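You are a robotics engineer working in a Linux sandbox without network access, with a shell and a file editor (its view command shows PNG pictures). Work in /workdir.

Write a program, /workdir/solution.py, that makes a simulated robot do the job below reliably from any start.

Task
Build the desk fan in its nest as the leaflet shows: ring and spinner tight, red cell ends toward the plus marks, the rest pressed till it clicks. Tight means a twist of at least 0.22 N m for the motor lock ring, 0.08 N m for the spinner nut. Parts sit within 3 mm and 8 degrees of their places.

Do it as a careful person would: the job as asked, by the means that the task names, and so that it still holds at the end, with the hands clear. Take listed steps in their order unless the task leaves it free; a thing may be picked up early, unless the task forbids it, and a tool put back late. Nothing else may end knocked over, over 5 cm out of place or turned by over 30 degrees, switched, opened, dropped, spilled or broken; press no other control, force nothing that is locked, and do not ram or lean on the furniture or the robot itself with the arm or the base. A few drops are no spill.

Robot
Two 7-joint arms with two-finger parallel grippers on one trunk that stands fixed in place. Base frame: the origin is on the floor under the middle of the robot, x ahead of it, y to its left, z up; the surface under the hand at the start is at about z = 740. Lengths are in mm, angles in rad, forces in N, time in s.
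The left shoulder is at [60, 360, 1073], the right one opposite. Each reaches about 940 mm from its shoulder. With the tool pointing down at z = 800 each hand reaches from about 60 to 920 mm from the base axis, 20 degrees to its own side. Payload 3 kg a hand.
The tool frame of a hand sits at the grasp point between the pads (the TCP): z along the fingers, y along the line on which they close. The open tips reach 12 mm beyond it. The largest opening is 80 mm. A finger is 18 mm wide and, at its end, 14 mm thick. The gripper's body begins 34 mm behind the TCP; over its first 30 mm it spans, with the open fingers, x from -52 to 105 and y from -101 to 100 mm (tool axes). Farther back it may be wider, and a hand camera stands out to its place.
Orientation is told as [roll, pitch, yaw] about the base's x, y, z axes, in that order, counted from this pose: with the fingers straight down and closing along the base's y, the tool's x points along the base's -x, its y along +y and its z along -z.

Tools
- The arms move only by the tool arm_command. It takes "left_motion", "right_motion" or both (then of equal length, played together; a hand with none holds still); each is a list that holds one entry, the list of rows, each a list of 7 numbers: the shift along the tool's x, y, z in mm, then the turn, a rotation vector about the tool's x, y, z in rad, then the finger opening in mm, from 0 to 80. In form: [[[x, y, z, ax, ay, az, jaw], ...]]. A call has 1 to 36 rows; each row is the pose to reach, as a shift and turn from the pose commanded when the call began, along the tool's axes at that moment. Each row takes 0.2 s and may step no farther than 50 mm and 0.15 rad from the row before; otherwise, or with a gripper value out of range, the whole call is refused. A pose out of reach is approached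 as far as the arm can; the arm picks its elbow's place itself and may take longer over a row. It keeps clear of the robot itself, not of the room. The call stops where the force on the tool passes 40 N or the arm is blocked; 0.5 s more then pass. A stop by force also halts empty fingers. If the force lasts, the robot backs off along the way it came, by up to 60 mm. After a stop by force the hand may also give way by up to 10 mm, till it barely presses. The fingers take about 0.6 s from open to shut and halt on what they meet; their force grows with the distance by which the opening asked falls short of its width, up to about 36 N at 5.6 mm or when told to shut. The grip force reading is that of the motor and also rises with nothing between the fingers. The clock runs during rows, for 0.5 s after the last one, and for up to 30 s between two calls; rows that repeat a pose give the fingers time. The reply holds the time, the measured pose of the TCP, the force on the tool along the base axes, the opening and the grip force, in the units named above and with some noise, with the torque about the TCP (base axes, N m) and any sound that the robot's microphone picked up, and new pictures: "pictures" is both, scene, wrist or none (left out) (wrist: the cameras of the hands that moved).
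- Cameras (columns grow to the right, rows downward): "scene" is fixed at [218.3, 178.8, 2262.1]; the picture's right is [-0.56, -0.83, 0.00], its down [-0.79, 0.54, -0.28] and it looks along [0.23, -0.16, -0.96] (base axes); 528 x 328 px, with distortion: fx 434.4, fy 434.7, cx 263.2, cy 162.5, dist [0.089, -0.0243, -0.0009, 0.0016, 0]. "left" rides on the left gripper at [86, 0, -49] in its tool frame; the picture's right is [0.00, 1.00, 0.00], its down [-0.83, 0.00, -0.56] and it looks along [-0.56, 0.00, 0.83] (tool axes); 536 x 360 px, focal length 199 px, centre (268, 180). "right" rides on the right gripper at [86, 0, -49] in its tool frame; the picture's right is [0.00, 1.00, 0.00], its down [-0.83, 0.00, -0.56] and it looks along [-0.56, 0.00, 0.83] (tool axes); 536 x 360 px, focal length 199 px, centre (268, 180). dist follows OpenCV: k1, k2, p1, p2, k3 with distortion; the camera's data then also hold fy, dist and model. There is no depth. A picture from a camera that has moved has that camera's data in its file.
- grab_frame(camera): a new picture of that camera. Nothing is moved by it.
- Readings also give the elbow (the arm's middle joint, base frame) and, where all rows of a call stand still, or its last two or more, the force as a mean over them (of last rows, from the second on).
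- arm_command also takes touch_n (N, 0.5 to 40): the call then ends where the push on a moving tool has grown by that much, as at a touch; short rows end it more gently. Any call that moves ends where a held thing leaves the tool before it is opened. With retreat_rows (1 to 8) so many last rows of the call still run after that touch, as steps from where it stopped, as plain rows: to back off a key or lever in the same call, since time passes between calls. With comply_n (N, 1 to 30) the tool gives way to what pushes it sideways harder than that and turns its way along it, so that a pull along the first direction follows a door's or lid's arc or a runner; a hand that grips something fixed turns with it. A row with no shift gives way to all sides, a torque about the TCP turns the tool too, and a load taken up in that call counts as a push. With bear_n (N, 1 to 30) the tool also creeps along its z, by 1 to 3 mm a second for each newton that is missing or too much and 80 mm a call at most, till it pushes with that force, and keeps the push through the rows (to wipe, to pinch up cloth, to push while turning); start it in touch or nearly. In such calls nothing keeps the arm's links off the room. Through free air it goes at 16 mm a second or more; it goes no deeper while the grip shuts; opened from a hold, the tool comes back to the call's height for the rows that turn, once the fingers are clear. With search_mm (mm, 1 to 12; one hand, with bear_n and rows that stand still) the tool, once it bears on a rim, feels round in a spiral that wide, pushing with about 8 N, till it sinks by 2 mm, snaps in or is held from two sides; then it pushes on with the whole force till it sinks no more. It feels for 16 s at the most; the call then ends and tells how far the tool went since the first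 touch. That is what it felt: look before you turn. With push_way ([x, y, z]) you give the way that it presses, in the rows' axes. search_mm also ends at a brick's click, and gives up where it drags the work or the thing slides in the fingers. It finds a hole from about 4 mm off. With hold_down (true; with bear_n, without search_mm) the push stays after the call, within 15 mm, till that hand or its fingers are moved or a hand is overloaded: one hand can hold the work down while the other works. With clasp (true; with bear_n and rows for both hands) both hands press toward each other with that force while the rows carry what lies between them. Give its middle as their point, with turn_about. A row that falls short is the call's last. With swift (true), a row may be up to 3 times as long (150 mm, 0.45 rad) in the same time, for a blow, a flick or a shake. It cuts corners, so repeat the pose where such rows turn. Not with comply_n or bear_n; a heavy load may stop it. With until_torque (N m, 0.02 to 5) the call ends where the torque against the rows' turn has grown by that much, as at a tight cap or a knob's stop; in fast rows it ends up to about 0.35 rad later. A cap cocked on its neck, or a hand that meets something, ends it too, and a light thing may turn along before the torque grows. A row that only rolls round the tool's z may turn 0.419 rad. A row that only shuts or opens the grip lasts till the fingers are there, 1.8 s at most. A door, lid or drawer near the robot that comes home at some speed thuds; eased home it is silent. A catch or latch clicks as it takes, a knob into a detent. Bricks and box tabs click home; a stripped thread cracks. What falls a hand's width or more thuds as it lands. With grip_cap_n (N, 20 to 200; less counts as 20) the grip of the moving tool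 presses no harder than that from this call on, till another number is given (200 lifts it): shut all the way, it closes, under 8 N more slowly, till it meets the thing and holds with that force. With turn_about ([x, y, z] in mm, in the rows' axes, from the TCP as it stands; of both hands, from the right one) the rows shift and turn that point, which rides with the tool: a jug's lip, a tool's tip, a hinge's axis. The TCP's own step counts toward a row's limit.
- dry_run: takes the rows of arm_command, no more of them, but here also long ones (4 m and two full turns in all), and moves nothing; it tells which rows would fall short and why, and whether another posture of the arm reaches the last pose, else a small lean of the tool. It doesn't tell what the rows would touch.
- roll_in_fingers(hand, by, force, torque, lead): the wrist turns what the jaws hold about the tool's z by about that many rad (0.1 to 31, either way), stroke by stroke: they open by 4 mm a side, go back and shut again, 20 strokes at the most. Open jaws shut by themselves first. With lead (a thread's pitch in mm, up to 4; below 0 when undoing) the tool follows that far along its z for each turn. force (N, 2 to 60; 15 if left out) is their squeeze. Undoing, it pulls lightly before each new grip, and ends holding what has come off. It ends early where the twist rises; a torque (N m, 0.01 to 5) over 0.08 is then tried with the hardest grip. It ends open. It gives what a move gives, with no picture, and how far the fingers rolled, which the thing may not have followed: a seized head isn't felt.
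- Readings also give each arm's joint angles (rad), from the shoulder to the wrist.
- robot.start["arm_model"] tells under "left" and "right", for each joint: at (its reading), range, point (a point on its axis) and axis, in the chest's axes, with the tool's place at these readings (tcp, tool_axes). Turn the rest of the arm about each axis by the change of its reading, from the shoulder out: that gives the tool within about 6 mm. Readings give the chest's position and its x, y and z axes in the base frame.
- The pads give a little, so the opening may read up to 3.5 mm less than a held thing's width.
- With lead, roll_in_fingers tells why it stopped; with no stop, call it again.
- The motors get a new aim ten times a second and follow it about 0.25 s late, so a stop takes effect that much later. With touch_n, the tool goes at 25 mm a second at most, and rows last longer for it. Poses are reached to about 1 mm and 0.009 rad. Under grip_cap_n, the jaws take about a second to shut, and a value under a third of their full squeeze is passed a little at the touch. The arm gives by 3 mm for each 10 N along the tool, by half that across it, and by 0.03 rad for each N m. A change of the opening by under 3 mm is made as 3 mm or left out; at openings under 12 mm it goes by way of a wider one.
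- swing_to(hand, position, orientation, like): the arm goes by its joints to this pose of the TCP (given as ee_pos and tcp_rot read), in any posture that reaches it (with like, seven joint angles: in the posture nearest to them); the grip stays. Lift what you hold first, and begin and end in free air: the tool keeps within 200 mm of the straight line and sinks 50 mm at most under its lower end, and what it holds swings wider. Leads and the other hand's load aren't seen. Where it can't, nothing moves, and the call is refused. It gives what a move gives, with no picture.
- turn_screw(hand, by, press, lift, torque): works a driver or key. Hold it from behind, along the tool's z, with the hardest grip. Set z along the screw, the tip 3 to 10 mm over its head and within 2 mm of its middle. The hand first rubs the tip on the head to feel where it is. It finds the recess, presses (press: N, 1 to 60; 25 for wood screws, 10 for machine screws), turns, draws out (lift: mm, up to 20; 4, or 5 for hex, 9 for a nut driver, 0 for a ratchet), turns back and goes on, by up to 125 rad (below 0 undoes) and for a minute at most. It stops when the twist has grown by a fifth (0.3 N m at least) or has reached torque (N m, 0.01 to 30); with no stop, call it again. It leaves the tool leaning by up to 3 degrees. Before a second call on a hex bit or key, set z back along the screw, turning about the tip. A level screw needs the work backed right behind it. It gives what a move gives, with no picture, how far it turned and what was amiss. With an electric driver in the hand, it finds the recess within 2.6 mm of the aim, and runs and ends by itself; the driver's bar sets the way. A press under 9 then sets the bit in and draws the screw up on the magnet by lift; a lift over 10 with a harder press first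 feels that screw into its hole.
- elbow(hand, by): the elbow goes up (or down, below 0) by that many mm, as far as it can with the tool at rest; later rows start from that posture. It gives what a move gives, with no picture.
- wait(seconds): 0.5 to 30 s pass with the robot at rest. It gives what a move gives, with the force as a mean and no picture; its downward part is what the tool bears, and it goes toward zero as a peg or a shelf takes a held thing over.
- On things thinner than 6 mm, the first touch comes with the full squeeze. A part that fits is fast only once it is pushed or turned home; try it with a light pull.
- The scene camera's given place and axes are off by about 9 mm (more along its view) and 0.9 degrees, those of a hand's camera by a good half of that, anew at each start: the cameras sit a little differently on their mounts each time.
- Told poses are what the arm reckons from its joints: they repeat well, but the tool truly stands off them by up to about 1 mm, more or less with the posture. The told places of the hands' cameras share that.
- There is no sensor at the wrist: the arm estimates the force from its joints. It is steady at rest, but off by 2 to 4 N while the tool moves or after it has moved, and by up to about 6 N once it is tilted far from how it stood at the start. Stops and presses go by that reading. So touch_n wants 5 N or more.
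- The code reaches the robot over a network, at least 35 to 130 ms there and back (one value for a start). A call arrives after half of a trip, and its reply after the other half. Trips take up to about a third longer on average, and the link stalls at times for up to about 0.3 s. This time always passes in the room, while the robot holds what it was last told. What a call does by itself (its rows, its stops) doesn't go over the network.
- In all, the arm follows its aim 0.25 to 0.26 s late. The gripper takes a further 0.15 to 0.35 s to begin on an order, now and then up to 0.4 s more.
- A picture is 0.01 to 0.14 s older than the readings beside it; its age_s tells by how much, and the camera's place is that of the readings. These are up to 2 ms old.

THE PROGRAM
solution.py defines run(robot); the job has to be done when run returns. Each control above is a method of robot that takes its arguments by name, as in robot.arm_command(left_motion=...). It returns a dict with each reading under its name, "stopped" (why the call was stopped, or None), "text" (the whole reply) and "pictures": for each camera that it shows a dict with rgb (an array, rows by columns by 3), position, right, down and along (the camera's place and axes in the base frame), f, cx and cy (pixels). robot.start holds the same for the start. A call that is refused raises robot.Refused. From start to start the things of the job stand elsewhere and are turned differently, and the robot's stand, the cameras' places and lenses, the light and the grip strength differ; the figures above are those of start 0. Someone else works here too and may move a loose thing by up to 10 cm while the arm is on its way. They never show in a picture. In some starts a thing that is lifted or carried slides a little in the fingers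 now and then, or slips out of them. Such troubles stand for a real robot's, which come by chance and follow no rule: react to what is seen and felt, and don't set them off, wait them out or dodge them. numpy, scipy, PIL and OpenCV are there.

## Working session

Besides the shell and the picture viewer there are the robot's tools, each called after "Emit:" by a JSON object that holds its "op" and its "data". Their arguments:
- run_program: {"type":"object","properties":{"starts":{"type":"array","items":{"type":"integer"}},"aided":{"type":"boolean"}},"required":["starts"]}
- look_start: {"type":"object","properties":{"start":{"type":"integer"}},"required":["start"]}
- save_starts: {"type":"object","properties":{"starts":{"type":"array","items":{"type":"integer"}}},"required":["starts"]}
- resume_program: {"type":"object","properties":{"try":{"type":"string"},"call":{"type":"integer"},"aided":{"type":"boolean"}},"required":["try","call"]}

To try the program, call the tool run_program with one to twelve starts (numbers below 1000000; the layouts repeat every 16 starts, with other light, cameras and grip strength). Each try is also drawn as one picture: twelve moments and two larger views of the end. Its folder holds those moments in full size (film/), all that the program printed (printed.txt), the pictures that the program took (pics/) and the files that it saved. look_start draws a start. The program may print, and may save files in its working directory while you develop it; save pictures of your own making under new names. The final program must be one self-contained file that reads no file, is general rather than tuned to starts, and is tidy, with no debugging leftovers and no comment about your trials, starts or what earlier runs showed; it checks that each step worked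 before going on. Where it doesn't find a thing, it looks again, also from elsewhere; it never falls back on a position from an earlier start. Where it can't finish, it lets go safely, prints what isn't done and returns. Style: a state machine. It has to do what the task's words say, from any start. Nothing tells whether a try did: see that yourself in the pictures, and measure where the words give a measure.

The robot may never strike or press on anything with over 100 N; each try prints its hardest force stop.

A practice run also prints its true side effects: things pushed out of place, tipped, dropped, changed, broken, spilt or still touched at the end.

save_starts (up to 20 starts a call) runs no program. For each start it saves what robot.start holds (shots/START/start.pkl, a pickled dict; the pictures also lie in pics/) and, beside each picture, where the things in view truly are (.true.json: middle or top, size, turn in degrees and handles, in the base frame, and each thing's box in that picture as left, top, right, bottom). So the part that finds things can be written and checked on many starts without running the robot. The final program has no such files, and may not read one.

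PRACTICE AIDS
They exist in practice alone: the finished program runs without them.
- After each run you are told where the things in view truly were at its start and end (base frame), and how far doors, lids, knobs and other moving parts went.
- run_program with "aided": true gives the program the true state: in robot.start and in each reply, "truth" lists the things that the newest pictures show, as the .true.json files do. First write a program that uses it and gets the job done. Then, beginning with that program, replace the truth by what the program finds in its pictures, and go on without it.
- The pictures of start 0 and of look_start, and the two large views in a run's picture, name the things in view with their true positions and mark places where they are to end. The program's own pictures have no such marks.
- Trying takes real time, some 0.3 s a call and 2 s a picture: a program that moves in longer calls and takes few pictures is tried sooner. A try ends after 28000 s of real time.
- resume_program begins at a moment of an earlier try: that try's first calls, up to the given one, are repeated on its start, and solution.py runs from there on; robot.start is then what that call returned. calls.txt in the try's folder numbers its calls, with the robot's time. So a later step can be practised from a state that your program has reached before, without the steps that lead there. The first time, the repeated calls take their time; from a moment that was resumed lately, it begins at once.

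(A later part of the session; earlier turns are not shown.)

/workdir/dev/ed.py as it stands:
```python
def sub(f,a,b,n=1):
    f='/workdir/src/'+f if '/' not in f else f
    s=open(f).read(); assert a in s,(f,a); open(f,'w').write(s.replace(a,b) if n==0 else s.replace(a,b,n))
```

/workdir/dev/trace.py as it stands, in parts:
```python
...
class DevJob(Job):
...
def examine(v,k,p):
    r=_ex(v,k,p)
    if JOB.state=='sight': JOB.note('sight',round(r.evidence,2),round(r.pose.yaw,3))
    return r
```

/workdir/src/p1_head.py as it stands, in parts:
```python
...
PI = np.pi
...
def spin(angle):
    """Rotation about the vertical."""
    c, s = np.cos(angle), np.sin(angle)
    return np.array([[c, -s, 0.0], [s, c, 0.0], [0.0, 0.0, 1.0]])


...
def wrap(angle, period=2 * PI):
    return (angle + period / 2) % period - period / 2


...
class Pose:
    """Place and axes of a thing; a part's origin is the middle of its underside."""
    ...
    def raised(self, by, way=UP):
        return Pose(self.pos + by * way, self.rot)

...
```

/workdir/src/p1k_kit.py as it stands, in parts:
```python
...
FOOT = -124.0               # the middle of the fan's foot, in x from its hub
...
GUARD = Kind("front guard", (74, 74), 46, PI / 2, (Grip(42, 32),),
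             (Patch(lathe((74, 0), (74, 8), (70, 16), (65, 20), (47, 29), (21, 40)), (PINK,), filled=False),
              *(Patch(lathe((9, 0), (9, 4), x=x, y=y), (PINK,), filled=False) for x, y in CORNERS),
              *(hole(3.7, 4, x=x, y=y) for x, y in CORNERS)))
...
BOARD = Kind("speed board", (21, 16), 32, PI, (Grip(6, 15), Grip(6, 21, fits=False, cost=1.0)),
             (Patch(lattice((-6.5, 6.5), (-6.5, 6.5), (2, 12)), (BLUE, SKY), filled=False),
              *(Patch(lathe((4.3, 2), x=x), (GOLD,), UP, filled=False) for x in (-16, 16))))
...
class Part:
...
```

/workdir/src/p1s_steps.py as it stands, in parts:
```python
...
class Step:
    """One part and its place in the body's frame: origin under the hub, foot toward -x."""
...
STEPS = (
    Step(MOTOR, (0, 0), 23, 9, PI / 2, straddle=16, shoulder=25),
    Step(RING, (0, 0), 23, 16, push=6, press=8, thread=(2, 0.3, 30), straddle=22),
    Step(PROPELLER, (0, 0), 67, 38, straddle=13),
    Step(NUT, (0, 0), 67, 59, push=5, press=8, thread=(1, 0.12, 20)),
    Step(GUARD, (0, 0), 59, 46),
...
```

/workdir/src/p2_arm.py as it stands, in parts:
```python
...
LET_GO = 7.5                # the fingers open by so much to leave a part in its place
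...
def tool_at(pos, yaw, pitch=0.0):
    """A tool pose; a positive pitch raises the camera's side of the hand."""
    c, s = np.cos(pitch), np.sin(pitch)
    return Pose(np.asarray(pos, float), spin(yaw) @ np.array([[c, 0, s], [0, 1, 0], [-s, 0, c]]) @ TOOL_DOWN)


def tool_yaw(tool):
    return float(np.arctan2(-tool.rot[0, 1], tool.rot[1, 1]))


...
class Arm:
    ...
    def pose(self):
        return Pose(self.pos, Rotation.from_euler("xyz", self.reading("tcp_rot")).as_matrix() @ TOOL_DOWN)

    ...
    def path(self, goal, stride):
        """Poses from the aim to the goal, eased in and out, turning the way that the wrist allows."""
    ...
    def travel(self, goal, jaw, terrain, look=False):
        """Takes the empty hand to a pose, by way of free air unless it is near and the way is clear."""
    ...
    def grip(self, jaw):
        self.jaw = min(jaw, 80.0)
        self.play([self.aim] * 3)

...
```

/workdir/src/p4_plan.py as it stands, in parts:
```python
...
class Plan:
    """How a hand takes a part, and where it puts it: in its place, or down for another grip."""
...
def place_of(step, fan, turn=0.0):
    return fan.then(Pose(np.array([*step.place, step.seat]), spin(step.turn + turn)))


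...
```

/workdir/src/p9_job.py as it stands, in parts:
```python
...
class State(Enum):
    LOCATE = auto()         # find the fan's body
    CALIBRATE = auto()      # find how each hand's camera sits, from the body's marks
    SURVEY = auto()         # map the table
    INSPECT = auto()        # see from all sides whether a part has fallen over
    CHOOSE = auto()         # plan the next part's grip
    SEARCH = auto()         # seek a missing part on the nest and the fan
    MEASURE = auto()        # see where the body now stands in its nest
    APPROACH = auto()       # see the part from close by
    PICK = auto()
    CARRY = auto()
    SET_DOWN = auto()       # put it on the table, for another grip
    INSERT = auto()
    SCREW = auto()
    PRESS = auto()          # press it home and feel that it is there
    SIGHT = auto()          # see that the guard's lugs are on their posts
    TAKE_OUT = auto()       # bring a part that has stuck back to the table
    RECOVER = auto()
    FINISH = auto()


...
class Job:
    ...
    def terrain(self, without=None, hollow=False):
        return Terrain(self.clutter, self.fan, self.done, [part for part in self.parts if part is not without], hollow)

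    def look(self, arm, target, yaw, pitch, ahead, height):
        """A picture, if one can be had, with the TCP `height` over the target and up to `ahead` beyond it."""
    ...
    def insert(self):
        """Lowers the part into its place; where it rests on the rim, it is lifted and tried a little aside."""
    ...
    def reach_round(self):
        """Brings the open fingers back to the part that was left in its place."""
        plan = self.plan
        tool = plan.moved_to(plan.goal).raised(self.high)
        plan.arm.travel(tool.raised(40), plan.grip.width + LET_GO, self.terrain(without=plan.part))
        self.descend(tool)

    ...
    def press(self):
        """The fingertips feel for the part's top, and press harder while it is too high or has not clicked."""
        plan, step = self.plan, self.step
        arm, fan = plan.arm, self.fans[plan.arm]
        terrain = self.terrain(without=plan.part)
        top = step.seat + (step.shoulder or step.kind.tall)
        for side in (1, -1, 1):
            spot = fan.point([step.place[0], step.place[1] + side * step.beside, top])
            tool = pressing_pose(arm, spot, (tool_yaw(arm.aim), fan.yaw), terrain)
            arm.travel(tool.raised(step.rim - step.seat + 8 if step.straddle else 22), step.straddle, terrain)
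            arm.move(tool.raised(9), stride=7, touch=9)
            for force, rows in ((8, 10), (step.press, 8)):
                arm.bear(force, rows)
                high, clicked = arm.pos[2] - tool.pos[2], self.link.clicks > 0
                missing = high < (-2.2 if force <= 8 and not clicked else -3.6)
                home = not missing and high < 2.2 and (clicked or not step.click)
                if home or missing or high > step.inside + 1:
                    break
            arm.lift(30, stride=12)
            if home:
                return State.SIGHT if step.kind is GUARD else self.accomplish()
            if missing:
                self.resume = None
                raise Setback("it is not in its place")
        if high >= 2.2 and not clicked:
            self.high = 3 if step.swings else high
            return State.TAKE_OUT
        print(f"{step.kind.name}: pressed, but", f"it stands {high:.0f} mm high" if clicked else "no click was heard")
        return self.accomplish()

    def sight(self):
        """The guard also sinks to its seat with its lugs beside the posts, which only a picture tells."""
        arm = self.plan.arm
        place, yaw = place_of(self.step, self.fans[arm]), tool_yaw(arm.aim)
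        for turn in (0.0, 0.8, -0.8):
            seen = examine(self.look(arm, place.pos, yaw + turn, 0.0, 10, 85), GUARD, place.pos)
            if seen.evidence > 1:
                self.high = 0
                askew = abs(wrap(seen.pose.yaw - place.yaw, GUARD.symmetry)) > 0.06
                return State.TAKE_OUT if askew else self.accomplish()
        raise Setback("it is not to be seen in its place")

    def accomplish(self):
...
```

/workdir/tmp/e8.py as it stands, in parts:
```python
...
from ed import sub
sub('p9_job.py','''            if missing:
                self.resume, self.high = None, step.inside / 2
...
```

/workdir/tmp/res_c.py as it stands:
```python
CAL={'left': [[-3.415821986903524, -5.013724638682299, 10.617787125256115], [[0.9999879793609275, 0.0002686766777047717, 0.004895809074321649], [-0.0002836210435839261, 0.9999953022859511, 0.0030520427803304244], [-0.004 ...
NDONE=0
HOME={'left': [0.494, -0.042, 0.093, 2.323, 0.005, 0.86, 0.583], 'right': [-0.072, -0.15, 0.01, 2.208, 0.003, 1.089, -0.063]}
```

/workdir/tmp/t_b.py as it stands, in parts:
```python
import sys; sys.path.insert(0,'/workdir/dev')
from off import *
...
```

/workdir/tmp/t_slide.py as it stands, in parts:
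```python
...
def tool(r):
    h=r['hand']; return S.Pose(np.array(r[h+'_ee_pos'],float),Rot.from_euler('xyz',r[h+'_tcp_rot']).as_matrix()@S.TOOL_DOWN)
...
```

```bash
cd /workdir; cat tmp/res2.py; cat tmp/mkres.py; cat dev/build.sh; cat dev/trace.py; cmp solution.py tmp/clean_045.py && echo same
```

```text
# throwaway: go on from the moment at which the motor stood cocked
def run(robot):
    global JOB
    JOB=s=DevJob(robot); cal=CAL
    for a in s.arms:
        a.mount=Pose(*map(np.array,cal[a.side])); s.fans[a]=Pose(*map(np.array,cal['fan'+a.side])); a.white=np.float32(cal['white'+a.side]); a.home=HOME[a.side]
    s.calibrated=True; s.arms[0].parked=True; arm=s.arms[1]; arm.jaw=0
    part=Part(MOTOR,Pose(np.array([465.5,-243.4,740.]),spin(0.248+PI/2))); s.parts=[part]
    s.plan=Plan(arm,part,MOTOR.grips[0],tool_at([465.5,-243.4,769.2],0.248),44.0,0.0,place_of(STEPS[0],s.fans[arm]))
    s.high=STEPS[0].inside/2
    s.locate=lambda: State.PRESS
    def peek():
        s.look(arm,s.fan.pos,0.0,0.0,30,110); return State.FINISH
    s.recover=s.take_out=peek
    s.finish=peek
    acc=s.accomplish
    s.accomplish=lambda: (acc(),State.FINISH)[1]
    try: JOB.run()
    except Exception: print(traceback.format_exc()[-900:])
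import sys,pickle,numpy as np
d,n=sys.argv[1],int(sys.argv[2]); cal=pickle.load(open(f'/workdir/runs/{d}/cal.pkl','rb'))
c={k:([np.asarray(x).tolist() for x in v] if isinstance(v,tuple) else v.tolist()) for k,v in cal.items()}
st=pickle.load(open('/workdir/shots/0/start.pkl','rb'))
open('/workdir/tmp/res_c.py','w').write(f"CAL={c!r}\nNDONE={n}\nHOME={ {h:list(st[h+'_joint angles']) for h in ('left','right')}!r}\n")
cd /workdir; cat src/p*.py "$@" > solution.py; python3 -m pyflakes solution.py 2>/dev/null | head; python3 -c "import solution"


import sys, time, traceback, pickle
_call=Link.call
def call(self,control,**a):
    try: return _call(self,control,**a)
    finally:
        r=self.reply; h=a.get('hand') or ('left' if 'left_motion' in a else 'right')
        o={k:v for k,v in a.items() if not k.endswith('_motion') and k not in('hand','push_way','like','position','orientation')}
        n=len(a[h+'_motion'][0]) if h+'_motion' in a else 0
        extra=[l for l in r['text'].split('\n') if not l.startswith(('left_','right_','chest','clock','stops so','truth')) and 'joints allow' not in l and 'picture' not in l]
        JOB.ncall+=1
        with open('trace.txt','a') as f:
            print(f"{JOB.ncall} {JOB.tag()} {h[0]} t={r['clock']} n={n} {o or ''} p={r[h+'_ee_pos']} r={r[h+'_tcp_rot']} F={r[h+'_ft_force']} Tz={r[h+'_torque'][2]} w={r[h+'_grip_width']} q3={r[h+'_joint angles'][2]}"
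                  +(f" H={JOB.height():.1f}" if JOB.hold is not None and JOB.plan else ''),' | '.join(extra)[:400],file=f)
Link.call=call
_vinit=View.__init__
def vinit(s,arm):
    _vinit(s,arm); r=arm.link.reply
    rec={k:v for k,v in r.items() if k not in('pictures','text')}; pic=dict(r['pictures'][arm.side]); rgb=pic.pop('rgb')
    rec.update(pic=pic,hand=arm.side,tag=JOB.tag(),png=cv2.imencode('.png',rgb)[1],hold=None if JOB.hold is None else (JOB.hold.pos,JOB.hold.rot),ndone=len(JOB.done),ncall=JOB.ncall,
               fan=(JOB.fans[arm].pos,JOB.fans[arm].rot) if JOB.fans else None,part=JOB.plan and (JOB.plan.part.pose.pos,JOB.plan.part.pose.rot))
    with open('views.pkl','ab') as f: pickle.dump(rec,f)
View.__init__=vinit
_pp=pressing_pose
def pressing_pose(*a):
    t=_pp(*a); JOB.note('press at',np.round(t.pos,1),f'yaw {tool_yaw(t):.2f} pitch {tool_pitch(t):.2f}'); return t
class DevJob(Job):
    ncall=0; state='start'
    def tag(s): return f"{s.state}:{s.step.kind.name.replace(' ','_') if len(s.done)<len(STEPS) else 'end'}"
    def note(s,*a):
        with open('trace.txt','a') as f: print('#',*a,file=f)
def _wrapstate(name):
    f=getattr(Job,name)
    def g(s):
        s.state=name; t=time.process_time()
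        try: r=f(s)
        except Setback as e: s.note('SETBACK',name,e); raise
        if name=='choose' and r not in (State.FINISH,State.SEARCH):
            p=s.plan; s.note('plan',p.part.kind.fallen,p.arm.side,'final' if p.final else 'RELAY',np.round(p.tool.pos),p.grip.width,p.jaw,f'yaw {tool_yaw(p.tool):.2f} pitch {tool_pitch(p.tool):.2f} ->',np.round(p.goal.pos),f'yaw {tool_yaw(p.moved_to(p.goal)):.2f} cost {p.cost:.1f} cpu {time.process_time()-t:.1f}')
        if name=='calibrate':
            cal={}
            for a in s.arms:
                cal[a.side]=(a.mount.pos,a.mount.rot); cal['fan'+a.side]=(s.fans[a].pos,s.fans[a].rot); cal['white'+a.side]=a.white
                s.note('cal',a.side,np.round(s.fans[a].pos,2),round(s.fans[a].yaw,4),np.round(a.mount.pos,1))
            pickle.dump(cal,open('cal.pkl','wb'))
        if name=='measure': a=s.plan.arm; s.note('fan',a.side,np.round(s.fans[a].pos[:2],2),round(s.fans[a].yaw,4),'goal',np.round(s.plan.goal.pos[:2],2))
        if name=='survey': s.note('survey',[(p.kind.name[-6:],p.kind.fallen,*map(int,p.pose.pos[:2]),round(p.evidence,2)) for p in s.parts],f'cpu {time.process_time()-t:.1f}')
        return r
    setattr(DevJob,name,g)
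for st in State: _wrapstate(st.name.lower())
def run(robot):
    global JOB
    JOB=DevJob(robot)
    try: JOB.run()
    except Exception: print(traceback.format_exc()[-900:])
    print('clock',JOB.link.reply['clock'],'calls',JOB.ncall)
_ex=examine
def examine(v,k,p):
    r=_ex(v,k,p)
    if JOB.state=='sight': JOB.note('sight',round(r.evidence,2),round(r.pose.yaw,3))
    return r
same
```

```bash
cd /workdir; cat src/p1s_steps.py; grep -n "BOARD" -A8 src/p1k_kit.py | head -60; grep -n "def examine" -A32 src/p7_find.py; grep -n "def measure_by_part" -A22 src/*.py; grep -n "class Plan" -A30 src/p4_plan.py
```

```text
# ---------------------------------------------------------------------------------------------
# The leaflet's steps
# ---------------------------------------------------------------------------------------------

@dataclass(frozen=True, eq=False)
class Step:
    """One part and its place in the body's frame: origin under the hub, foot toward -x."""
    kind: Kind
    place: tuple
    rim: float              # height of the part's underside when it rests on the rim of its place
    seat: float             # ... and when it is home
    turn: float = 0.0
    entry: float = 2.5      # it has found its way in once it has sunk so far below the rim
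    push: float = 12.0      # the force with which it is put in
    press: float = 20.0     # ... and the most with which it is pressed home
    click: bool = False     # whether it is held by a catch
    thread: tuple = None    # pitch, tightening torque in N m, squeeze in N
    lean: float = 0.0       # the hand turns it so far about its own length, to keep off the guard
    shy: float = 0.0        # it comes down on a slant, from so far before its place, to pass the neck
    swings: bool = False    # it is held near one end, so it may swing in the fingers
    straddle: float = 0.0   # the opening of the fingers that press it, to either side of a shaft
    beside: float = 0.0     # ... or how far from its middle they press, along the foot
    shoulder: float = 0.0   # the height at which they press it, if that is not its top

    @property
    def inside(self):
        """The height over its seat below which the part has found its way in."""
        return self.rim - self.entry - self.seat


STEPS = (
    Step(MOTOR, (0, 0), 23, 9, PI / 2, straddle=16, shoulder=25),
    Step(RING, (0, 0), 23, 16, push=6, press=8, thread=(2, 0.3, 30), straddle=22),
    Step(PROPELLER, (0, 0), 67, 38, straddle=13),
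    Step(NUT, (0, 0), 67, 59, push=5, press=8, thread=(1, 0.12, 20)),
    Step(GUARD, (0, 0), 59, 46),
    # More force on a corner, or this much on a cap that has not slid down its post, would tip the body.
    *(Step(CAP, corner, 59, 50, entry=6.5, push=11.5, press=13, click=True) for corner in CORNERS),
    Step(CENTRE_CAP, (0, 0), 92, 87, push=14, click=True),
    *(Step(CELL, (FOOT, y), 24, 10, -PI / 2, push=6, press=22, click=True, lean=0.14) for y in (-59, 59)),
    Step(BOARD, (FOOT, 0), 22, 15, PI / 2),
    Step(COVER, (FOOT - 0.4, 0), 29, 16, PI / 2, push=8, press=30, click=True, shy=3, swings=True, beside=22),
    Step(KNOB, (FOOT, 0), 47, 37, push=14, press=25, click=True),
)


117:BOARD = Kind("speed board", (21, 16), 32, PI, (Grip(6, 15), Grip(6, 21, fits=False, cost=1.0)),
118-             (Patch(lattice((-6.5, 6.5), (-6.5, 6.5), (2, 12)), (BLUE, SKY), filled=False),
119-              *(Patch(lathe((4.3, 2), x=x), (GOLD,), UP, filled=False) for x in (-16, 16))))
120-COVER = Kind("foot cover", (100, 24), 20, PI,
121-             (Grip(48, 13, 0.0, (68.0,)), Grip(48, 10, 0.0, (0.0, -30.0, 30.0, -62.0, 62.0), False)),
122-             (Patch(lattice((-99.8, 99.8), (-23.8, 23.8), (0, 20)), (PINK,)), hole(4, 20)))
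123-KNOB = Kind("speed knob", (12, 12), 15, 0, round_grips(24, 4),
124-            (Patch(lathe((11.8, 0), (11.8, 13.5), (10.8, 15)), (TEAL, MINT)), hole(3.2, 0, -UP)))
125-HOLDER = Kind("cell holder", (36, 26), 10, PI, (), (Patch(lattice((-36, 36), (-26, 26), (0, 6)), (DARK, BLACK)),))
--
148:KINDS = (MOTOR, RING, PROPELLER, NUT, GUARD, CAP, CENTRE_CAP, CELL, BOARD, COVER, KNOB, HOLDER,
149-         *(toppled(MOTOR, 1, roll, MOTOR_SIDE) for roll in (0, PI / 2)),
150-         *(toppled(kind, quarters) for kind in (RING, NUT, CAP, CENTRE_CAP, KNOB) for quarters in (1, 2)))
151-
152-
153-@dataclass(eq=False)
154-class Part:
155-    kind: Kind
156-    pose: Pose
148:def examine(views, kind, point):
149-    """The part of this kind that best fits the pictures near a point."""
150-    poses = [Pose(point, spin(yaw)) for yaw in np.arange(0, kind.symmetry or 0.01, min(PI / 18, 4 / kind.radius))]
151-    pose = max(poses, key=lambda pose: np.nansum(likeness(views, kind, pose)))
152-    pose = align(views, kind, pose, axes=UP[None] * (kind.symmetry > 0))
153-    scores = likeness(views, kind, pose)
154-    key = scores[0] * np.nanprod([score for patch, score in zip(kind.looks[1:], scores[1:]) if not patch.edged])
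155-    # Any shaded side looks half like the hole of a lying part, so only a clear one counts.
156-    details = [score ** 3 / 2 if kind.fallen == 1 and not patch.colours else score - 0.25
157-               for patch, score in zip(kind.looks[1:], scores[1:]) if patch.edged]
158-    return Part(kind, pose, float(key - (0.4 if kind.fallen else 0.25) + np.nansum(details)) if key > 0.35 else 0.0)
159-
160-
161-def best_match(views, kinds, near):
162-    """The part that close pictures show about this point, or None."""
163-    starts = near + np.array([(0, 0, 0), (5, 0, 0), (-5, 0, 0), (0, 5, 0), (0, -5, 0)])
164-    part = max((examine(views, kind, start) for kind in kinds for start in starts), key=lambda part: part.evidence)
165-    return part if part.evidence > 0.1 else None
166-
167-
168-def find_parts(views, kinds, grid, allowed=True):
169-    """The parts that the pictures show on a grid; of two that would overlap, the likelier counts."""
170-    def nearest(kind, point):
171-        showing = [view for view in views if len(outline(view, kind.looks[0], Pose(point, np.eye(3)))[0]) >= 6]
172-        return sorted(showing, key=lambda view: np.linalg.norm(view.camera.pos - point))[:3]
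173-
174-    ground = overhead(views, lambda view: view.mask((GREEN,)), grid)
175-    guesses = [examine(nearest(kind, point), kind, point)
176-               for kind in kinds for point in candidates(views, kind, grid, ground, allowed)]
177-    parts = []
178-    for guess in sorted(guesses, key=lambda part: -part.evidence):
179-        overlaps = any(part.covers(guess.pose.pos, 5) or guess.covers(part.pose.pos, 5) for part in parts)
180-        if guess.evidence > 0.25 and not overlaps:
src/p7_find.py:106:def measure_by_part(views, fan, step):
src/p7_find.py-107-    """The body's pose from a part that sits in it, or None; a cell has play along its length."""
src/p7_find.py-108-    place = place_of(step, fan)
src/p7_find.py-109-    pose = align(views, step.kind, place, place.rot.T[1:2] if step.kind is CELL else np.eye(3)[:2])
src/p7_find.py-110-    return Pose(fan.pos + pose.pos - place.pos, fan.rot) if likeness(views, step.kind, pose)[0] > 0.4 else None
src/p7_find.py-111-
src/p7_find.py-112-
src/p7_find.py-113-def overhead(views, field, points):
src/p7_find.py-114-    """A field of the pictures as it would be seen from above at these points; steep views count most."""
src/p7_find.py-115-    total, weight = np.zeros((2, *points.shape[:2]), np.float32)
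src/p7_find.py-116-    for view in views:
src/p7_find.py-117-        pixels = view.project(points)
src/p7_find.py-118-        sight = view.camera.pos - points
src/p7_find.py-119-        steep = (sight[..., 2] ** 2 / (sight ** 2).sum(axis=2)) ** 3 * view.shows(pixels)
src/p7_find.py-120-        total += steep * sample(field(view), pixels)
src/p7_find.py-121-        weight += steep
src/p7_find.py-122-    return total / (weight + 1e-4)
src/p7_find.py-123-
src/p7_find.py-124-
src/p7_find.py-125-def stencil(corners):
src/p7_find.py-126-    """Two filters: the mean inside this outline, and the mean in a band round it."""
src/p7_find.py-127-    size = int(np.linalg.norm(corners[:, :2], axis=1).max() / CELL_SIZE) + 6
src/p7_find.py-128-    blob = np.zeros((2 * size + 1, 2 * size + 1), np.uint8)
122:class Plan:
123-    """How a hand takes a part, and where it puts it: in its place, or down for another grip."""
124-    arm: Arm
125-    part: Part
126-    grip: Grip
127-    tool: Pose
128-    jaw: float
129-    cost: float
130-    goal: Pose = None
131-    final: bool = True
132-
133-    def moved_to(self, pose):
134-        """The tool's pose with the part at this one."""
135-        squared = self.part.pose.turned(self.grip.skew * self.part.pose.up, self.tool.pos)
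136-        return pose.then(squared.inverse().then(self.tool))
137-
138-
139-PITCHES = (0.0, -0.13, 0.13, -0.24, 0.26, 0.45, 0.65)
140-TIPPING = (-0.5, 0.85)      # the farthest that the hand can pitch with its fingertips on the table
141-TURNS = wrap(np.arange(24) * PI / 12)
142-
143-
144-def effort(arm, tool):
145-    """The strain of coming down to a pose."""
146-    return arm.strain(tool) + arm.strain(tool.raised(50))
147-
148-
149-def picks(arms, part, terrain, pitches=PITCHES, fitting=False):
150-    """The ways in which a part can be taken, easiest first."""
151-    found = []
152-    for grip in part.kind.grips:
```

```bash
cd /workdir; ls runs/045_start230 | head -20; sed -n 435,460p runs/045_start230/calls.txt | cut -c1-220; ls tmp/*.py | tail -30
```

```text
cal.pkl
calls.txt
film
film.png
pics
printed.txt
solution.py
435 1018.9 s arm_command
436 1019.7 s arm_command
437 1020.4 s arm_command
438 1021.7 s arm_command
439 1023.5 s arm_command
440 1024.2 s arm_command
441 1025.0 s arm_command
442 1026.5 s arm_command
443 1028.3 s arm_command
444 1030.5 s arm_command
445 1032.4 s arm_command
446 1034.0 s arm_command
447 1035.3 s arm_command
448 1036.4 s arm_command
449 1039.0 s arm_command
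450 1041.1 s arm_command
451 1042.7 s arm_command
452 1043.5 s arm_command
453 1044.4 s arm_command
454 1047.8 s arm_command
455 1049.0 s arm_command
456 1050.0 s arm_command
457 1053.8 s arm_command
458 1054.9 s arm_command
459 1055.9 s arm_command
460 1057.9 s arm_command
tmp/t_p.py
tmp/t_p7.py
tmp/t_plan.py
tmp/t_pp.py
tmp/t_pp2.py
tmp/t_pp3.py
tmp/t_pp4.py
tmp/t_prop.py
tmp/t_prop2.py
tmp/t_q.py
tmp/t_ref.py
tmp/t_s.py
tmp/t_sh.py
tmp/t_slide.py
tmp/t_slide2.py
tmp/t_st3.py
tmp/t_st4.py
tmp/t_st5.py
tmp/t_st6.py
tmp/t_stat.py
tmp/t_stray.py
tmp/t_stray2.py
tmp/t_stress.py
tmp/t_sv.py
tmp/t_thr.py
tmp/t_top.py
tmp/t_white.py
tmp/unused.py
tmp/v.py
tmp/v2.py
```

```bash
cd /workdir; cp -r src src_old7; grep -n "LET_GO" src/*.py | head -3; grep -n "^GUARD" -A4 src/p1k_kit.py; cat dev/ed.py
python3 - <<'E'
import sys; sys.path.insert(0,'/workdir/dev')
from ed import sub
sub('p1s_steps.py',"""    shoulder: float = 0.0   # the height at which they press it, if that is not its top
""","""    shoulder: float = 0.0   # the height at which they press it, if that is not its top
    sighted: float = 0.0    # a picture is to show it on its posts, with the hand so far beyond it
""")
sub('p1s_steps.py',"Step(GUARD, (0, 0), 59, 46),","Step(GUARD, (0, 0), 59, 46, sighted=10),")
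sub('p1s_steps.py',"Step(BOARD, (FOOT, 0), 22, 15, PI / 2),","Step(BOARD, (FOOT, 0), 22, 15, PI / 2, sighted=65),")
sub('p9_job.py',"# see that the guard's lugs are on their posts","# see that its holes are on their posts")
sub('p9_job.py',"return State.SIGHT if step.kind is GUARD else self.accomplish()","return State.SIGHT if step.sighted else self.accomplish()")
sub('p9_job.py','''        """The guard also sinks to its seat with its lugs beside the posts, which only a picture tells."""
        arm = self.plan.arm
        place, yaw = place_of(self.step, self.fans[arm]), tool_yaw(arm.aim)
        for turn in (0.0, 0.8, -0.8):
            seen = examine(self.look(arm, place.pos, yaw + turn, 0.0, 10, 85), GUARD, place.pos)
            if seen.evidence > 1:
                self.high = 0
                askew = abs(wrap(seen.pose.yaw - place.yaw, GUARD.symmetry)) > 0.06
                return State.TAKE_OUT if askew else self.accomplish()
''','''        """Some parts also sink about as far with their holes beside the posts, which only a picture tells."""
        plan, step = self.plan, self.step
        place, yaw = place_of(step, self.fans[plan.arm]), tool_yaw(plan.arm.aim)
        for turn in (0.0, 0.8, -0.8):
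            seen = examine(self.look(plan.arm, place.pos, yaw + turn, 0.0, step.sighted, 85), step.kind, place.pos)
            if seen.evidence > 1:
                if abs(wrap(seen.pose.yaw - place.yaw, step.kind.symmetry)) <= 0.06:
                    return self.accomplish()
                self.high, plan.goal = 0, Pose(seen.pose.pos, plan.goal.rot)
                return State.TAKE_OUT
''')
sub('p9_job.py',"plan.arm.travel(tool.raised(40), plan.grip.width + LET_GO, self.terrain(without=plan.part))","plan.arm.travel(tool.raised(40), max(plan.grip.width + LET_GO, 20), self.terrain(without=plan.part))")
E
python3 tmp/mkres.py 045_start230 12; cat tmp/res_c.py | cut -c1-400; cat runs/045_start230/printed.txt | head -20
```

```text
src/p2_arm.py:7:LET_GO = 7.5                # the fingers open by so much to leave a part in its place
src/p2_arm.py:189:            self.grip(self.opening + LET_GO)
src/p4_plan.py:185:    return cost + 0.5 * terrain.crowding(tool.raised(6 if step.lean else 0), plan.grip.width + LET_GO)
102:GUARD = Kind("front guard", (74, 74), 46, PI / 2, (Grip(42, 32),),
103-             (Patch(lathe((74, 0), (74, 8), (70, 16), (65, 20), (47, 29), (21, 40)), (PINK,), filled=False),
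104-              *(Patch(lathe((9, 0), (9, 4), x=x, y=y), (PINK,), filled=False) for x, y in CORNERS),
105-              *(hole(3.7, 4, x=x, y=y) for x, y in CORNERS)))
106-CAP = Kind("retaining cap", (8, 8), 13, 0, round_grips(16, 3),
def sub(f,a,b,n=1):
    f='/workdir/src/'+f if '/' not in f else f
    s=open(f).read(); assert a in s,(f,a); open(f,'w').write(s.replace(a,b) if n==0 else s.replace(a,b,n))
CAL={'left': [[-4.719761774864905, 4.497720818288363, 3.587365867320012], [[0.9999911810686356, -0.004185967992856843, 0.000339789520167022], [0.0041851986813731075, 0.9999887464587754, 0.002234069785047407], [-0.0003491374409456661, -0.0022326279962875616, 0.9999974467343792]]], 'fanleft': [[535.0523075436419, 129.88052414177332, 740.0], [[0.9999945067627853, 0.003314580554681676, 0.0], [-0.00331
NDONE=12
HOME={'left': [0.494, -0.042, 0.093, 2.323, 0.005, 0.86, 0.583], 'right': [-0.072, -0.15, 0.01, 2.208, 0.003, 1.089, -0.063]}
foot cover: it has caught on something and swung in the fingers
foot cover: it has caught on something and swung in the fingers
foot cover: it has caught on something and swung in the fingers
foot cover: it has caught on something and swung in the fingers
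foot cover: it has caught on something and swung in the fingers
foot cover: it has caught on something and swung in the fingers
foot cover: it has caught on something and swung in the fingers
Not done: foot cover, speed knob
```

```bash
cd /workdir; cat > tmp/res3.py <<'E'


# throwaway: go on from the moment at which the board sat on one pin
def run(robot):
    global JOB
    JOB=s=DevJob(robot); cal=CAL
    for a in s.arms:
        a.mount=Pose(*map(np.array,cal[a.side])); s.fans[a]=Pose(*map(np.array,cal['fan'+a.side])); a.white=np.float32(cal['white'+a.side]); a.home=HOME[a.side]
    s.calibrated=True; s.arms[1].parked=True; arm=s.arms[0]; arm.jaw=0
    s.done=list(STEPS[:NDONE]); goal=place_of(s.step,s.fans[arm])
    part=Part(BOARD,Pose(np.array([366.,-145.,740.]),spin(goal.yaw))); s.parts=[part]
    s.plan=Plan(arm,part,BOARD.grips[0],tool_at([366.,-145.,767.9],tool_yaw(arm.aim)),26.0,0.0,goal)
    s.resume=State.PRESS
    s.locate=lambda: State.SIGHT
    def peek():
        s.look(arm,np.array([366.,-145.,740.]),0.0,0.0,30,110); return State.FINISH
    s.survey=peek
    s.finish=lambda: None
    acc=s.accomplish
    s.accomplish=lambda: (acc(),State.FINISH)[1]
    try: JOB.run()
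    except Exception: print(traceback.format_exc()[-900:])
    print(open('trace.txt').read()[-5000:])
E
sed -i "s/JOB.note('sight',round(r.evidence,2),round(r.pose.yaw,3))/JOB.note('sight',round(r.evidence,2),round(r.pose.yaw,3),np.round(r.pose.pos-p,1))/" dev/trace.py
sh dev/build.sh dev/trace.py tmp/res_c.py tmp/res3.py
```

```text
(no output)
```

Emit:
{"op": "resume_program", "data": {"try": "045_start230", "call": 451, "aided": true}}

```text
start 230: the program ran to its end; ended at 1083 s after 20 calls; force stops 0; side effects: none; picture: runs/046_start230/film.png
truly, at the start (base frame, mm): fan motor middle [426.0, -73.0, 769.0], turned 150.0 degrees; fan propeller middle [619.0, -106.0, 750.0], turned -137.0 degrees; front guard middle [544.0, 352.0, 763.0], turned -85.0 degrees; speed board middle [367.0, -146.0, 756.0], turned -132.0 degrees; motor lock ring middle [567.0, -316.0, 750.0], turned 135.0 degrees; spinner nut middle [311.0, -141.0, 747.0], turned -85.0 degrees; centre cap middle [321.0, 345.0, 745.0], turned -113.0 degrees; retaining cap middle [342.0, -7.0, 746.0], turned -40.0 degrees; retaining cap middle [396.0, 390.0, 746.0], turned 142.0 degrees; retaining cap middle [659.0, 303.0, 746.0], turned 166.0 degrees; retaining cap middle [339.0, 297.0, 746.0], turned -56.0 degrees; battery cell middle [485.0, -109.0, 749.0], turned -77.0 degrees; battery cell middle [378.0, -359.0, 749.0], turned 25.0 degrees; foot cover middle [460.0, 527.0, 750.0], turned -169.0 degrees; speed knob middle [417.0, 290.0, 748.0], turned 58.0 degrees; desk fan cell holder middle [465.0, -215.0, 745.0], turned -90.0 degrees
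truly, at the end (base frame, mm): fan propeller middle [533.0, 127.0, 788.0], turned -122.0 degrees; front guard middle [535.0, 130.0, 809.0], turned -90.0 degrees; speed board middle [367.0, -145.0, 756.0], turned -85.0 degrees; motor lock ring middle [535.0, 130.0, 766.0], turned 163.0 degrees; spinner nut middle [535.0, 130.0, 806.0], turned -7.0 degrees; centre cap middle [535.0, 130.0, 832.0], turned -144.0 degrees; retaining cap middle [473.0, 68.0, 797.0], turned 7.0 degrees; retaining cap middle [597.0, 191.0, 797.0], turned 151.0 degrees; retaining cap middle [474.0, 191.0, 797.0], turned -77.0 degrees; battery cell middle [411.0, 71.0, 759.0], turned -90.0 degrees; battery cell middle [411.0, 189.0, 759.0], turned -90.0 degrees; foot cover middle [460.0, 527.0, 750.0], turned -169.0 degrees; speed knob middle [417.0, 290.0, 748.0], turned 58.0 degrees; desk fan cell holder middle [465.0, -215.0, 745.0], turned -90.0 degrees; desk fan body middle [498.0, 130.0, 773.0], turned -90.0 degrees
r=[-0.002, 0.0, -0.005] F=[-1.1, -0.2, -1.6] Tz=0.05 w=20.2 q3=0.244 
5 take_out:speed_board l t=1050.4 n=3  p=[415.2, 131.2, 785.9] r=[-0.003, -0.002, -0.005] F=[-1.0, 1.5, 6.1] Tz=0.0 w=5.0 q3=0.251 
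# SETBACK take_out it does not sit right, and is taken out again
6 carry:speed_board l t=1052.0 n=5  p=[414.6, 130.9, 841.1] r=[-0.002, 0.0, -0.005] F=[-1.6, -0.6, -1.8] Tz=-0.05 w=5.0 q3=0.396 H=73.2 
7 carry:speed_board l t=1054.7 n=11  p=[366.2, -144.6, 842.9] r=[0.0, 0.0, -0.007] F=[-0.5, 0.6, -0.7] Tz=0.05 w=5.0 q3=0.424 H=75.0 
8 set_down:speed_board l t=1056.7 n=7  p=[366.3, -145.4, 781.4] r=[-0.002, 0.0, -0.005] F=[-1.0, 1.2, -0.9] Tz=0.09 w=5.0 q3=0.351 H=13.5 
9 set_down:speed_board l t=1059.0 n=9 {'touch_n': 6} p=[366.2, -145.2, 768.7] r=[-0.002, 0.0, -0.005] F=[-0.9, 0.3, -0.3] Tz=0.06 w=5.0 q3=0.335 H=0.8 stopped in row 9 (left hand): the force on the tool changed by as much as was asked; the commanded pose now lies on the row's line, as far along as the tool got
10 set_down:speed_board l t=1060.6 n=3  p=[366.2, -145.2, 768.7] r=[-0.002, 0.0, -0.005] F=[-0.8, 0.2, -0.4] Tz=0.04 w=22.0 q3=0.335 
11 set_down:speed_board l t=1062.2 n=5  p=[366.3, -144.9, 798.5] r=[-0.002, 0.0, -0.005] F=[0.2, 0.4, -1.5] Tz=0.05 w=22.0 q3=0.367 
12 set_down:speed_board l t=1063.5 n=3  p=[366.3, -144.9, 798.5] r=[-0.002, 0.0, -0.005] F=[0.2, 0.3, -1.5] Tz=0.05 w=29.9 q3=0.367 
13 set_down:speed_board l t=1065.1 n=5  p=[366.7, -145.6, 930.7] r=[-0.002, -0.002, -0.005] F=[-0.5, 0.5, -1.8] Tz=-0.06 w=29.9 q3=0.48 
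14 set_down:speed_board l t=1069.3 n=18  p=[397.3, 559.3, 1051.8] r=[-0.002, 0.002, 0.002] F=[-1.0, 0.5, -1.1] Tz=0.0 w=79.6 q3=-0.377 
15 set_down:speed_board l t=1070.5 n=0  p=[400.0, 559.8, 1050.6] r=[0.002, 0.003, 0.001] F=[-0.5, 0.4, -0.8] Tz=0.04 w=79.6 q3=-0.634 
16 set_down:speed_board r t=1071.7 n=3  p=[398.6, -560.8, 1048.0] r=[0.007, -0.002, -0.002] F=[-0.6, -1.2, -0.4] Tz=0.0 w=79.9 q3=2.08 
17 set_down:speed_board r t=1072.5 n=1  p=[400.0, -559.3, 1049.9] r=[-0.005, 0.0, -0.002] F=[-1.4, -0.4, -0.6] Tz=-0.01 w=79.9 q3=2.087 
18 set_down:speed_board r t=1077.5 n=0  p=[400.1, -559.7, 1050.3] r=[0.002, 0.0, 0.002] F=[-1.8, -0.5, -1.5] Tz=0.09 w=79.9 q3=-0.234 
19 set_down:speed_board l t=1081.9 n=19  p=[394.8, -144.9, 890.9] r=[0.003, 0.0, -0.002] F=[-1.8, 0.8, -1.1] Tz=0.08 w=79.6 q3=0.143 
20 set_down:speed_board l t=1082.9 n=2 {'pictures': 'wrist'} p=[396.0, -145.1, 851.0] r=[-0.002, -0.002, -0.002] F=[-2.2, -0.2, -0.8] Tz=-0.07 w=79.6 q3=0.133
```

```bash
cd /workdir; head -5 runs/046_start230/trace.txt | cut -c1-250; sh dev/build.sh; awk 'length>120' solution.py; python3 tmp/unused.py | grep undefined; diff solution.py tmp/clean_045.py; cp solution.py tmp/clean_047.py; uptime
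```

```text
1 sight:speed_board l t=1043.9 n=3 {'pictures': 'wrist'} p=[476.2, 130.2, 840.1] r=[0.0, 0.004, 0.0] F=[-0.6, 0.6, -2.0] Tz=0.02 w=79.6 q3=0.349 
# sight 1.68 1.755 [3.3 0.9 0. ]
2 take_out:speed_board l t=1045.5 n=2  p=[414.6, 130.7, 823.3] r=[-0.002, 0.0, -0.006] F=[-0.4, -0.1, -1.0] Tz=0.12 w=20.2 q3=0.36 
3 take_out:speed_board l t=1048.0 n=10 {'touch_n': 12} p=[414.9, 130.7, 787.6] r=[0.0, 0.0, -0.007] F=[-1.5, -0.7, -1.6] Tz=0.08 w=20.2 q3=0.258 
4 take_out:speed_board l t=1048.8 n=1 {'touch_n': 12} p=[414.7, 130.3, 783.2] r=[-0.002, 0.0, -0.005] F=[-1.1, -0.2, -1.6] Tz=0.05 w=20.2 q3=0.244 
288d287
<     sighted: float = 0.0    # a picture is to show it on its posts, with the hand so far beyond it
301c300
<     Step(GUARD, (0, 0), 59, 46, sighted=10),
---
>     Step(GUARD, (0, 0), 59, 46),
306c305
<     Step(BOARD, (FOOT, 0), 22, 15, PI / 2, sighted=65),
---
>     Step(BOARD, (FOOT, 0), 22, 15, PI / 2),
1336c1335
<     SIGHT = auto()          # see that its holes are on their posts
---
>     SIGHT = auto()          # see that the guard's lugs are on their posts
1681c1680
<         plan.arm.travel(tool.raised(40), max(plan.grip.width + LET_GO, 20), self.terrain(without=plan.part))
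---
>         plan.arm.travel(tool.raised(40), plan.grip.width + LET_GO, self.terrain(without=plan.part))
1732c1731
<                 return State.SIGHT if step.sighted else self.accomplish()
---
>                 return State.SIGHT if step.kind is GUARD else self.accomplish()
1743,1745c1742,1744
<         """Some parts also sink about as far with their holes beside the posts, which only a picture tells."""
<         plan, step = self.plan, self.step
<         place, yaw = place_of(step, self.fans[plan.arm]), tool_yaw(plan.arm.aim)
---
>         """The guard also sinks to its seat with its lugs beside the posts, which only a picture tells."""
>         arm = self.plan.arm
>         place, yaw = place_of(self.step, self.fans[arm]), tool_yaw(arm.aim)
1747c1746
<             seen = examine(self.look(plan.arm, place.pos, yaw + turn, 0.0, step.sighted, 85), step.kind, place.pos)
---
>             seen = examine(self.look(arm, place.pos, yaw + turn, 0.0, 10, 85), GUARD, place.pos)
1749,1752c1748,1750
<                 if abs(wrap(seen.pose.yaw - place.yaw, step.kind.symmetry)) <= 0.06:
<                     return self.accomplish()
<                 self.high, plan.goal = 0, Pose(seen.pose.pos, plan.goal.rot)
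<                 return State.TAKE_OUT
---
>                 self.high = 0
>                 askew = abs(wrap(seen.pose.yaw - place.yaw, GUARD.symmetry)) > 0.06
>                 return State.TAKE_OUT if askew else self.accomplish()
 11:21:49 up 22:24,  0 users,  load average: 0.00, 0.00, 0.00
```

```bash
cd /workdir; cp tmp/clean_045.py solution.py; cmp solution.py runs/045_start235/solution.py && echo "identical to the tried version"; python3 -c "import solution; print(solution.run)"; grep -nE "open\(|pickle|truth|imwrite|imread|np\.load|TODO|debug" solution.py; grep -nE "^(import|from) " solution.py; for d in runs/045_start*; do echo "== $d"; cat $d/printed.txt | uniq -c; done
```

```text
identical to the tried version
<function run at 0x7f86d6177e20>
6:from contextlib import suppress
7:from dataclasses import dataclass, replace
8:from enum import Enum, auto
9:from functools import cached_property
10:from itertools import permutations, product
12:import cv2
13:import numpy as np
14:from scipy import ndimage
15:from scipy.optimize import differential_evolution, least_squares
16:from scipy.spatial.transform import Rotation
== runs/045_start224
      1 motor lock ring: it is not where it was seen
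      1 The fan is built.
== runs/045_start225
      2 battery cell: the part slipped out of the fingers
      1 speed board: the part slipped out of the fingers
      1 speed knob: it does not go into its place
      1 The fan is built.
== runs/045_start226
      1 The fan is built.
== runs/045_start227
      1 spinner nut: it is not where it was seen
      1 The fan is built.
== runs/045_start228
      1 fan propeller: it is not where it was seen
      1 front guard: the part slipped out of the fingers
      1 battery cell: the part slipped out of the fingers
      1 The fan is built.
== runs/045_start229
      2 fan motor: the part slipped out of the fingers
      1 spinner nut: it is not where it was seen
      1 The fan is built.
== runs/045_start230
      7 foot cover: it has caught on something and swung in the fingers
      1 Not done: foot cover, speed knob
== runs/045_start231
      1 front guard: it is not where it was seen
      1 speed board: it does not go into its place
      1 speed board: the part slipped out of the fingers
      1 foot cover: it is nowhere to be seen
      1 The fan is built.
== runs/045_start232
      1 The fan is built.
== runs/045_start233
      1 foot cover: the part slipped out of the fingers
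      1 The fan is built.
== runs/045_start234
      1 retaining cap: it is nowhere to be seen
      1 The fan is built.
== runs/045_start235
      1 The fan is built.
```

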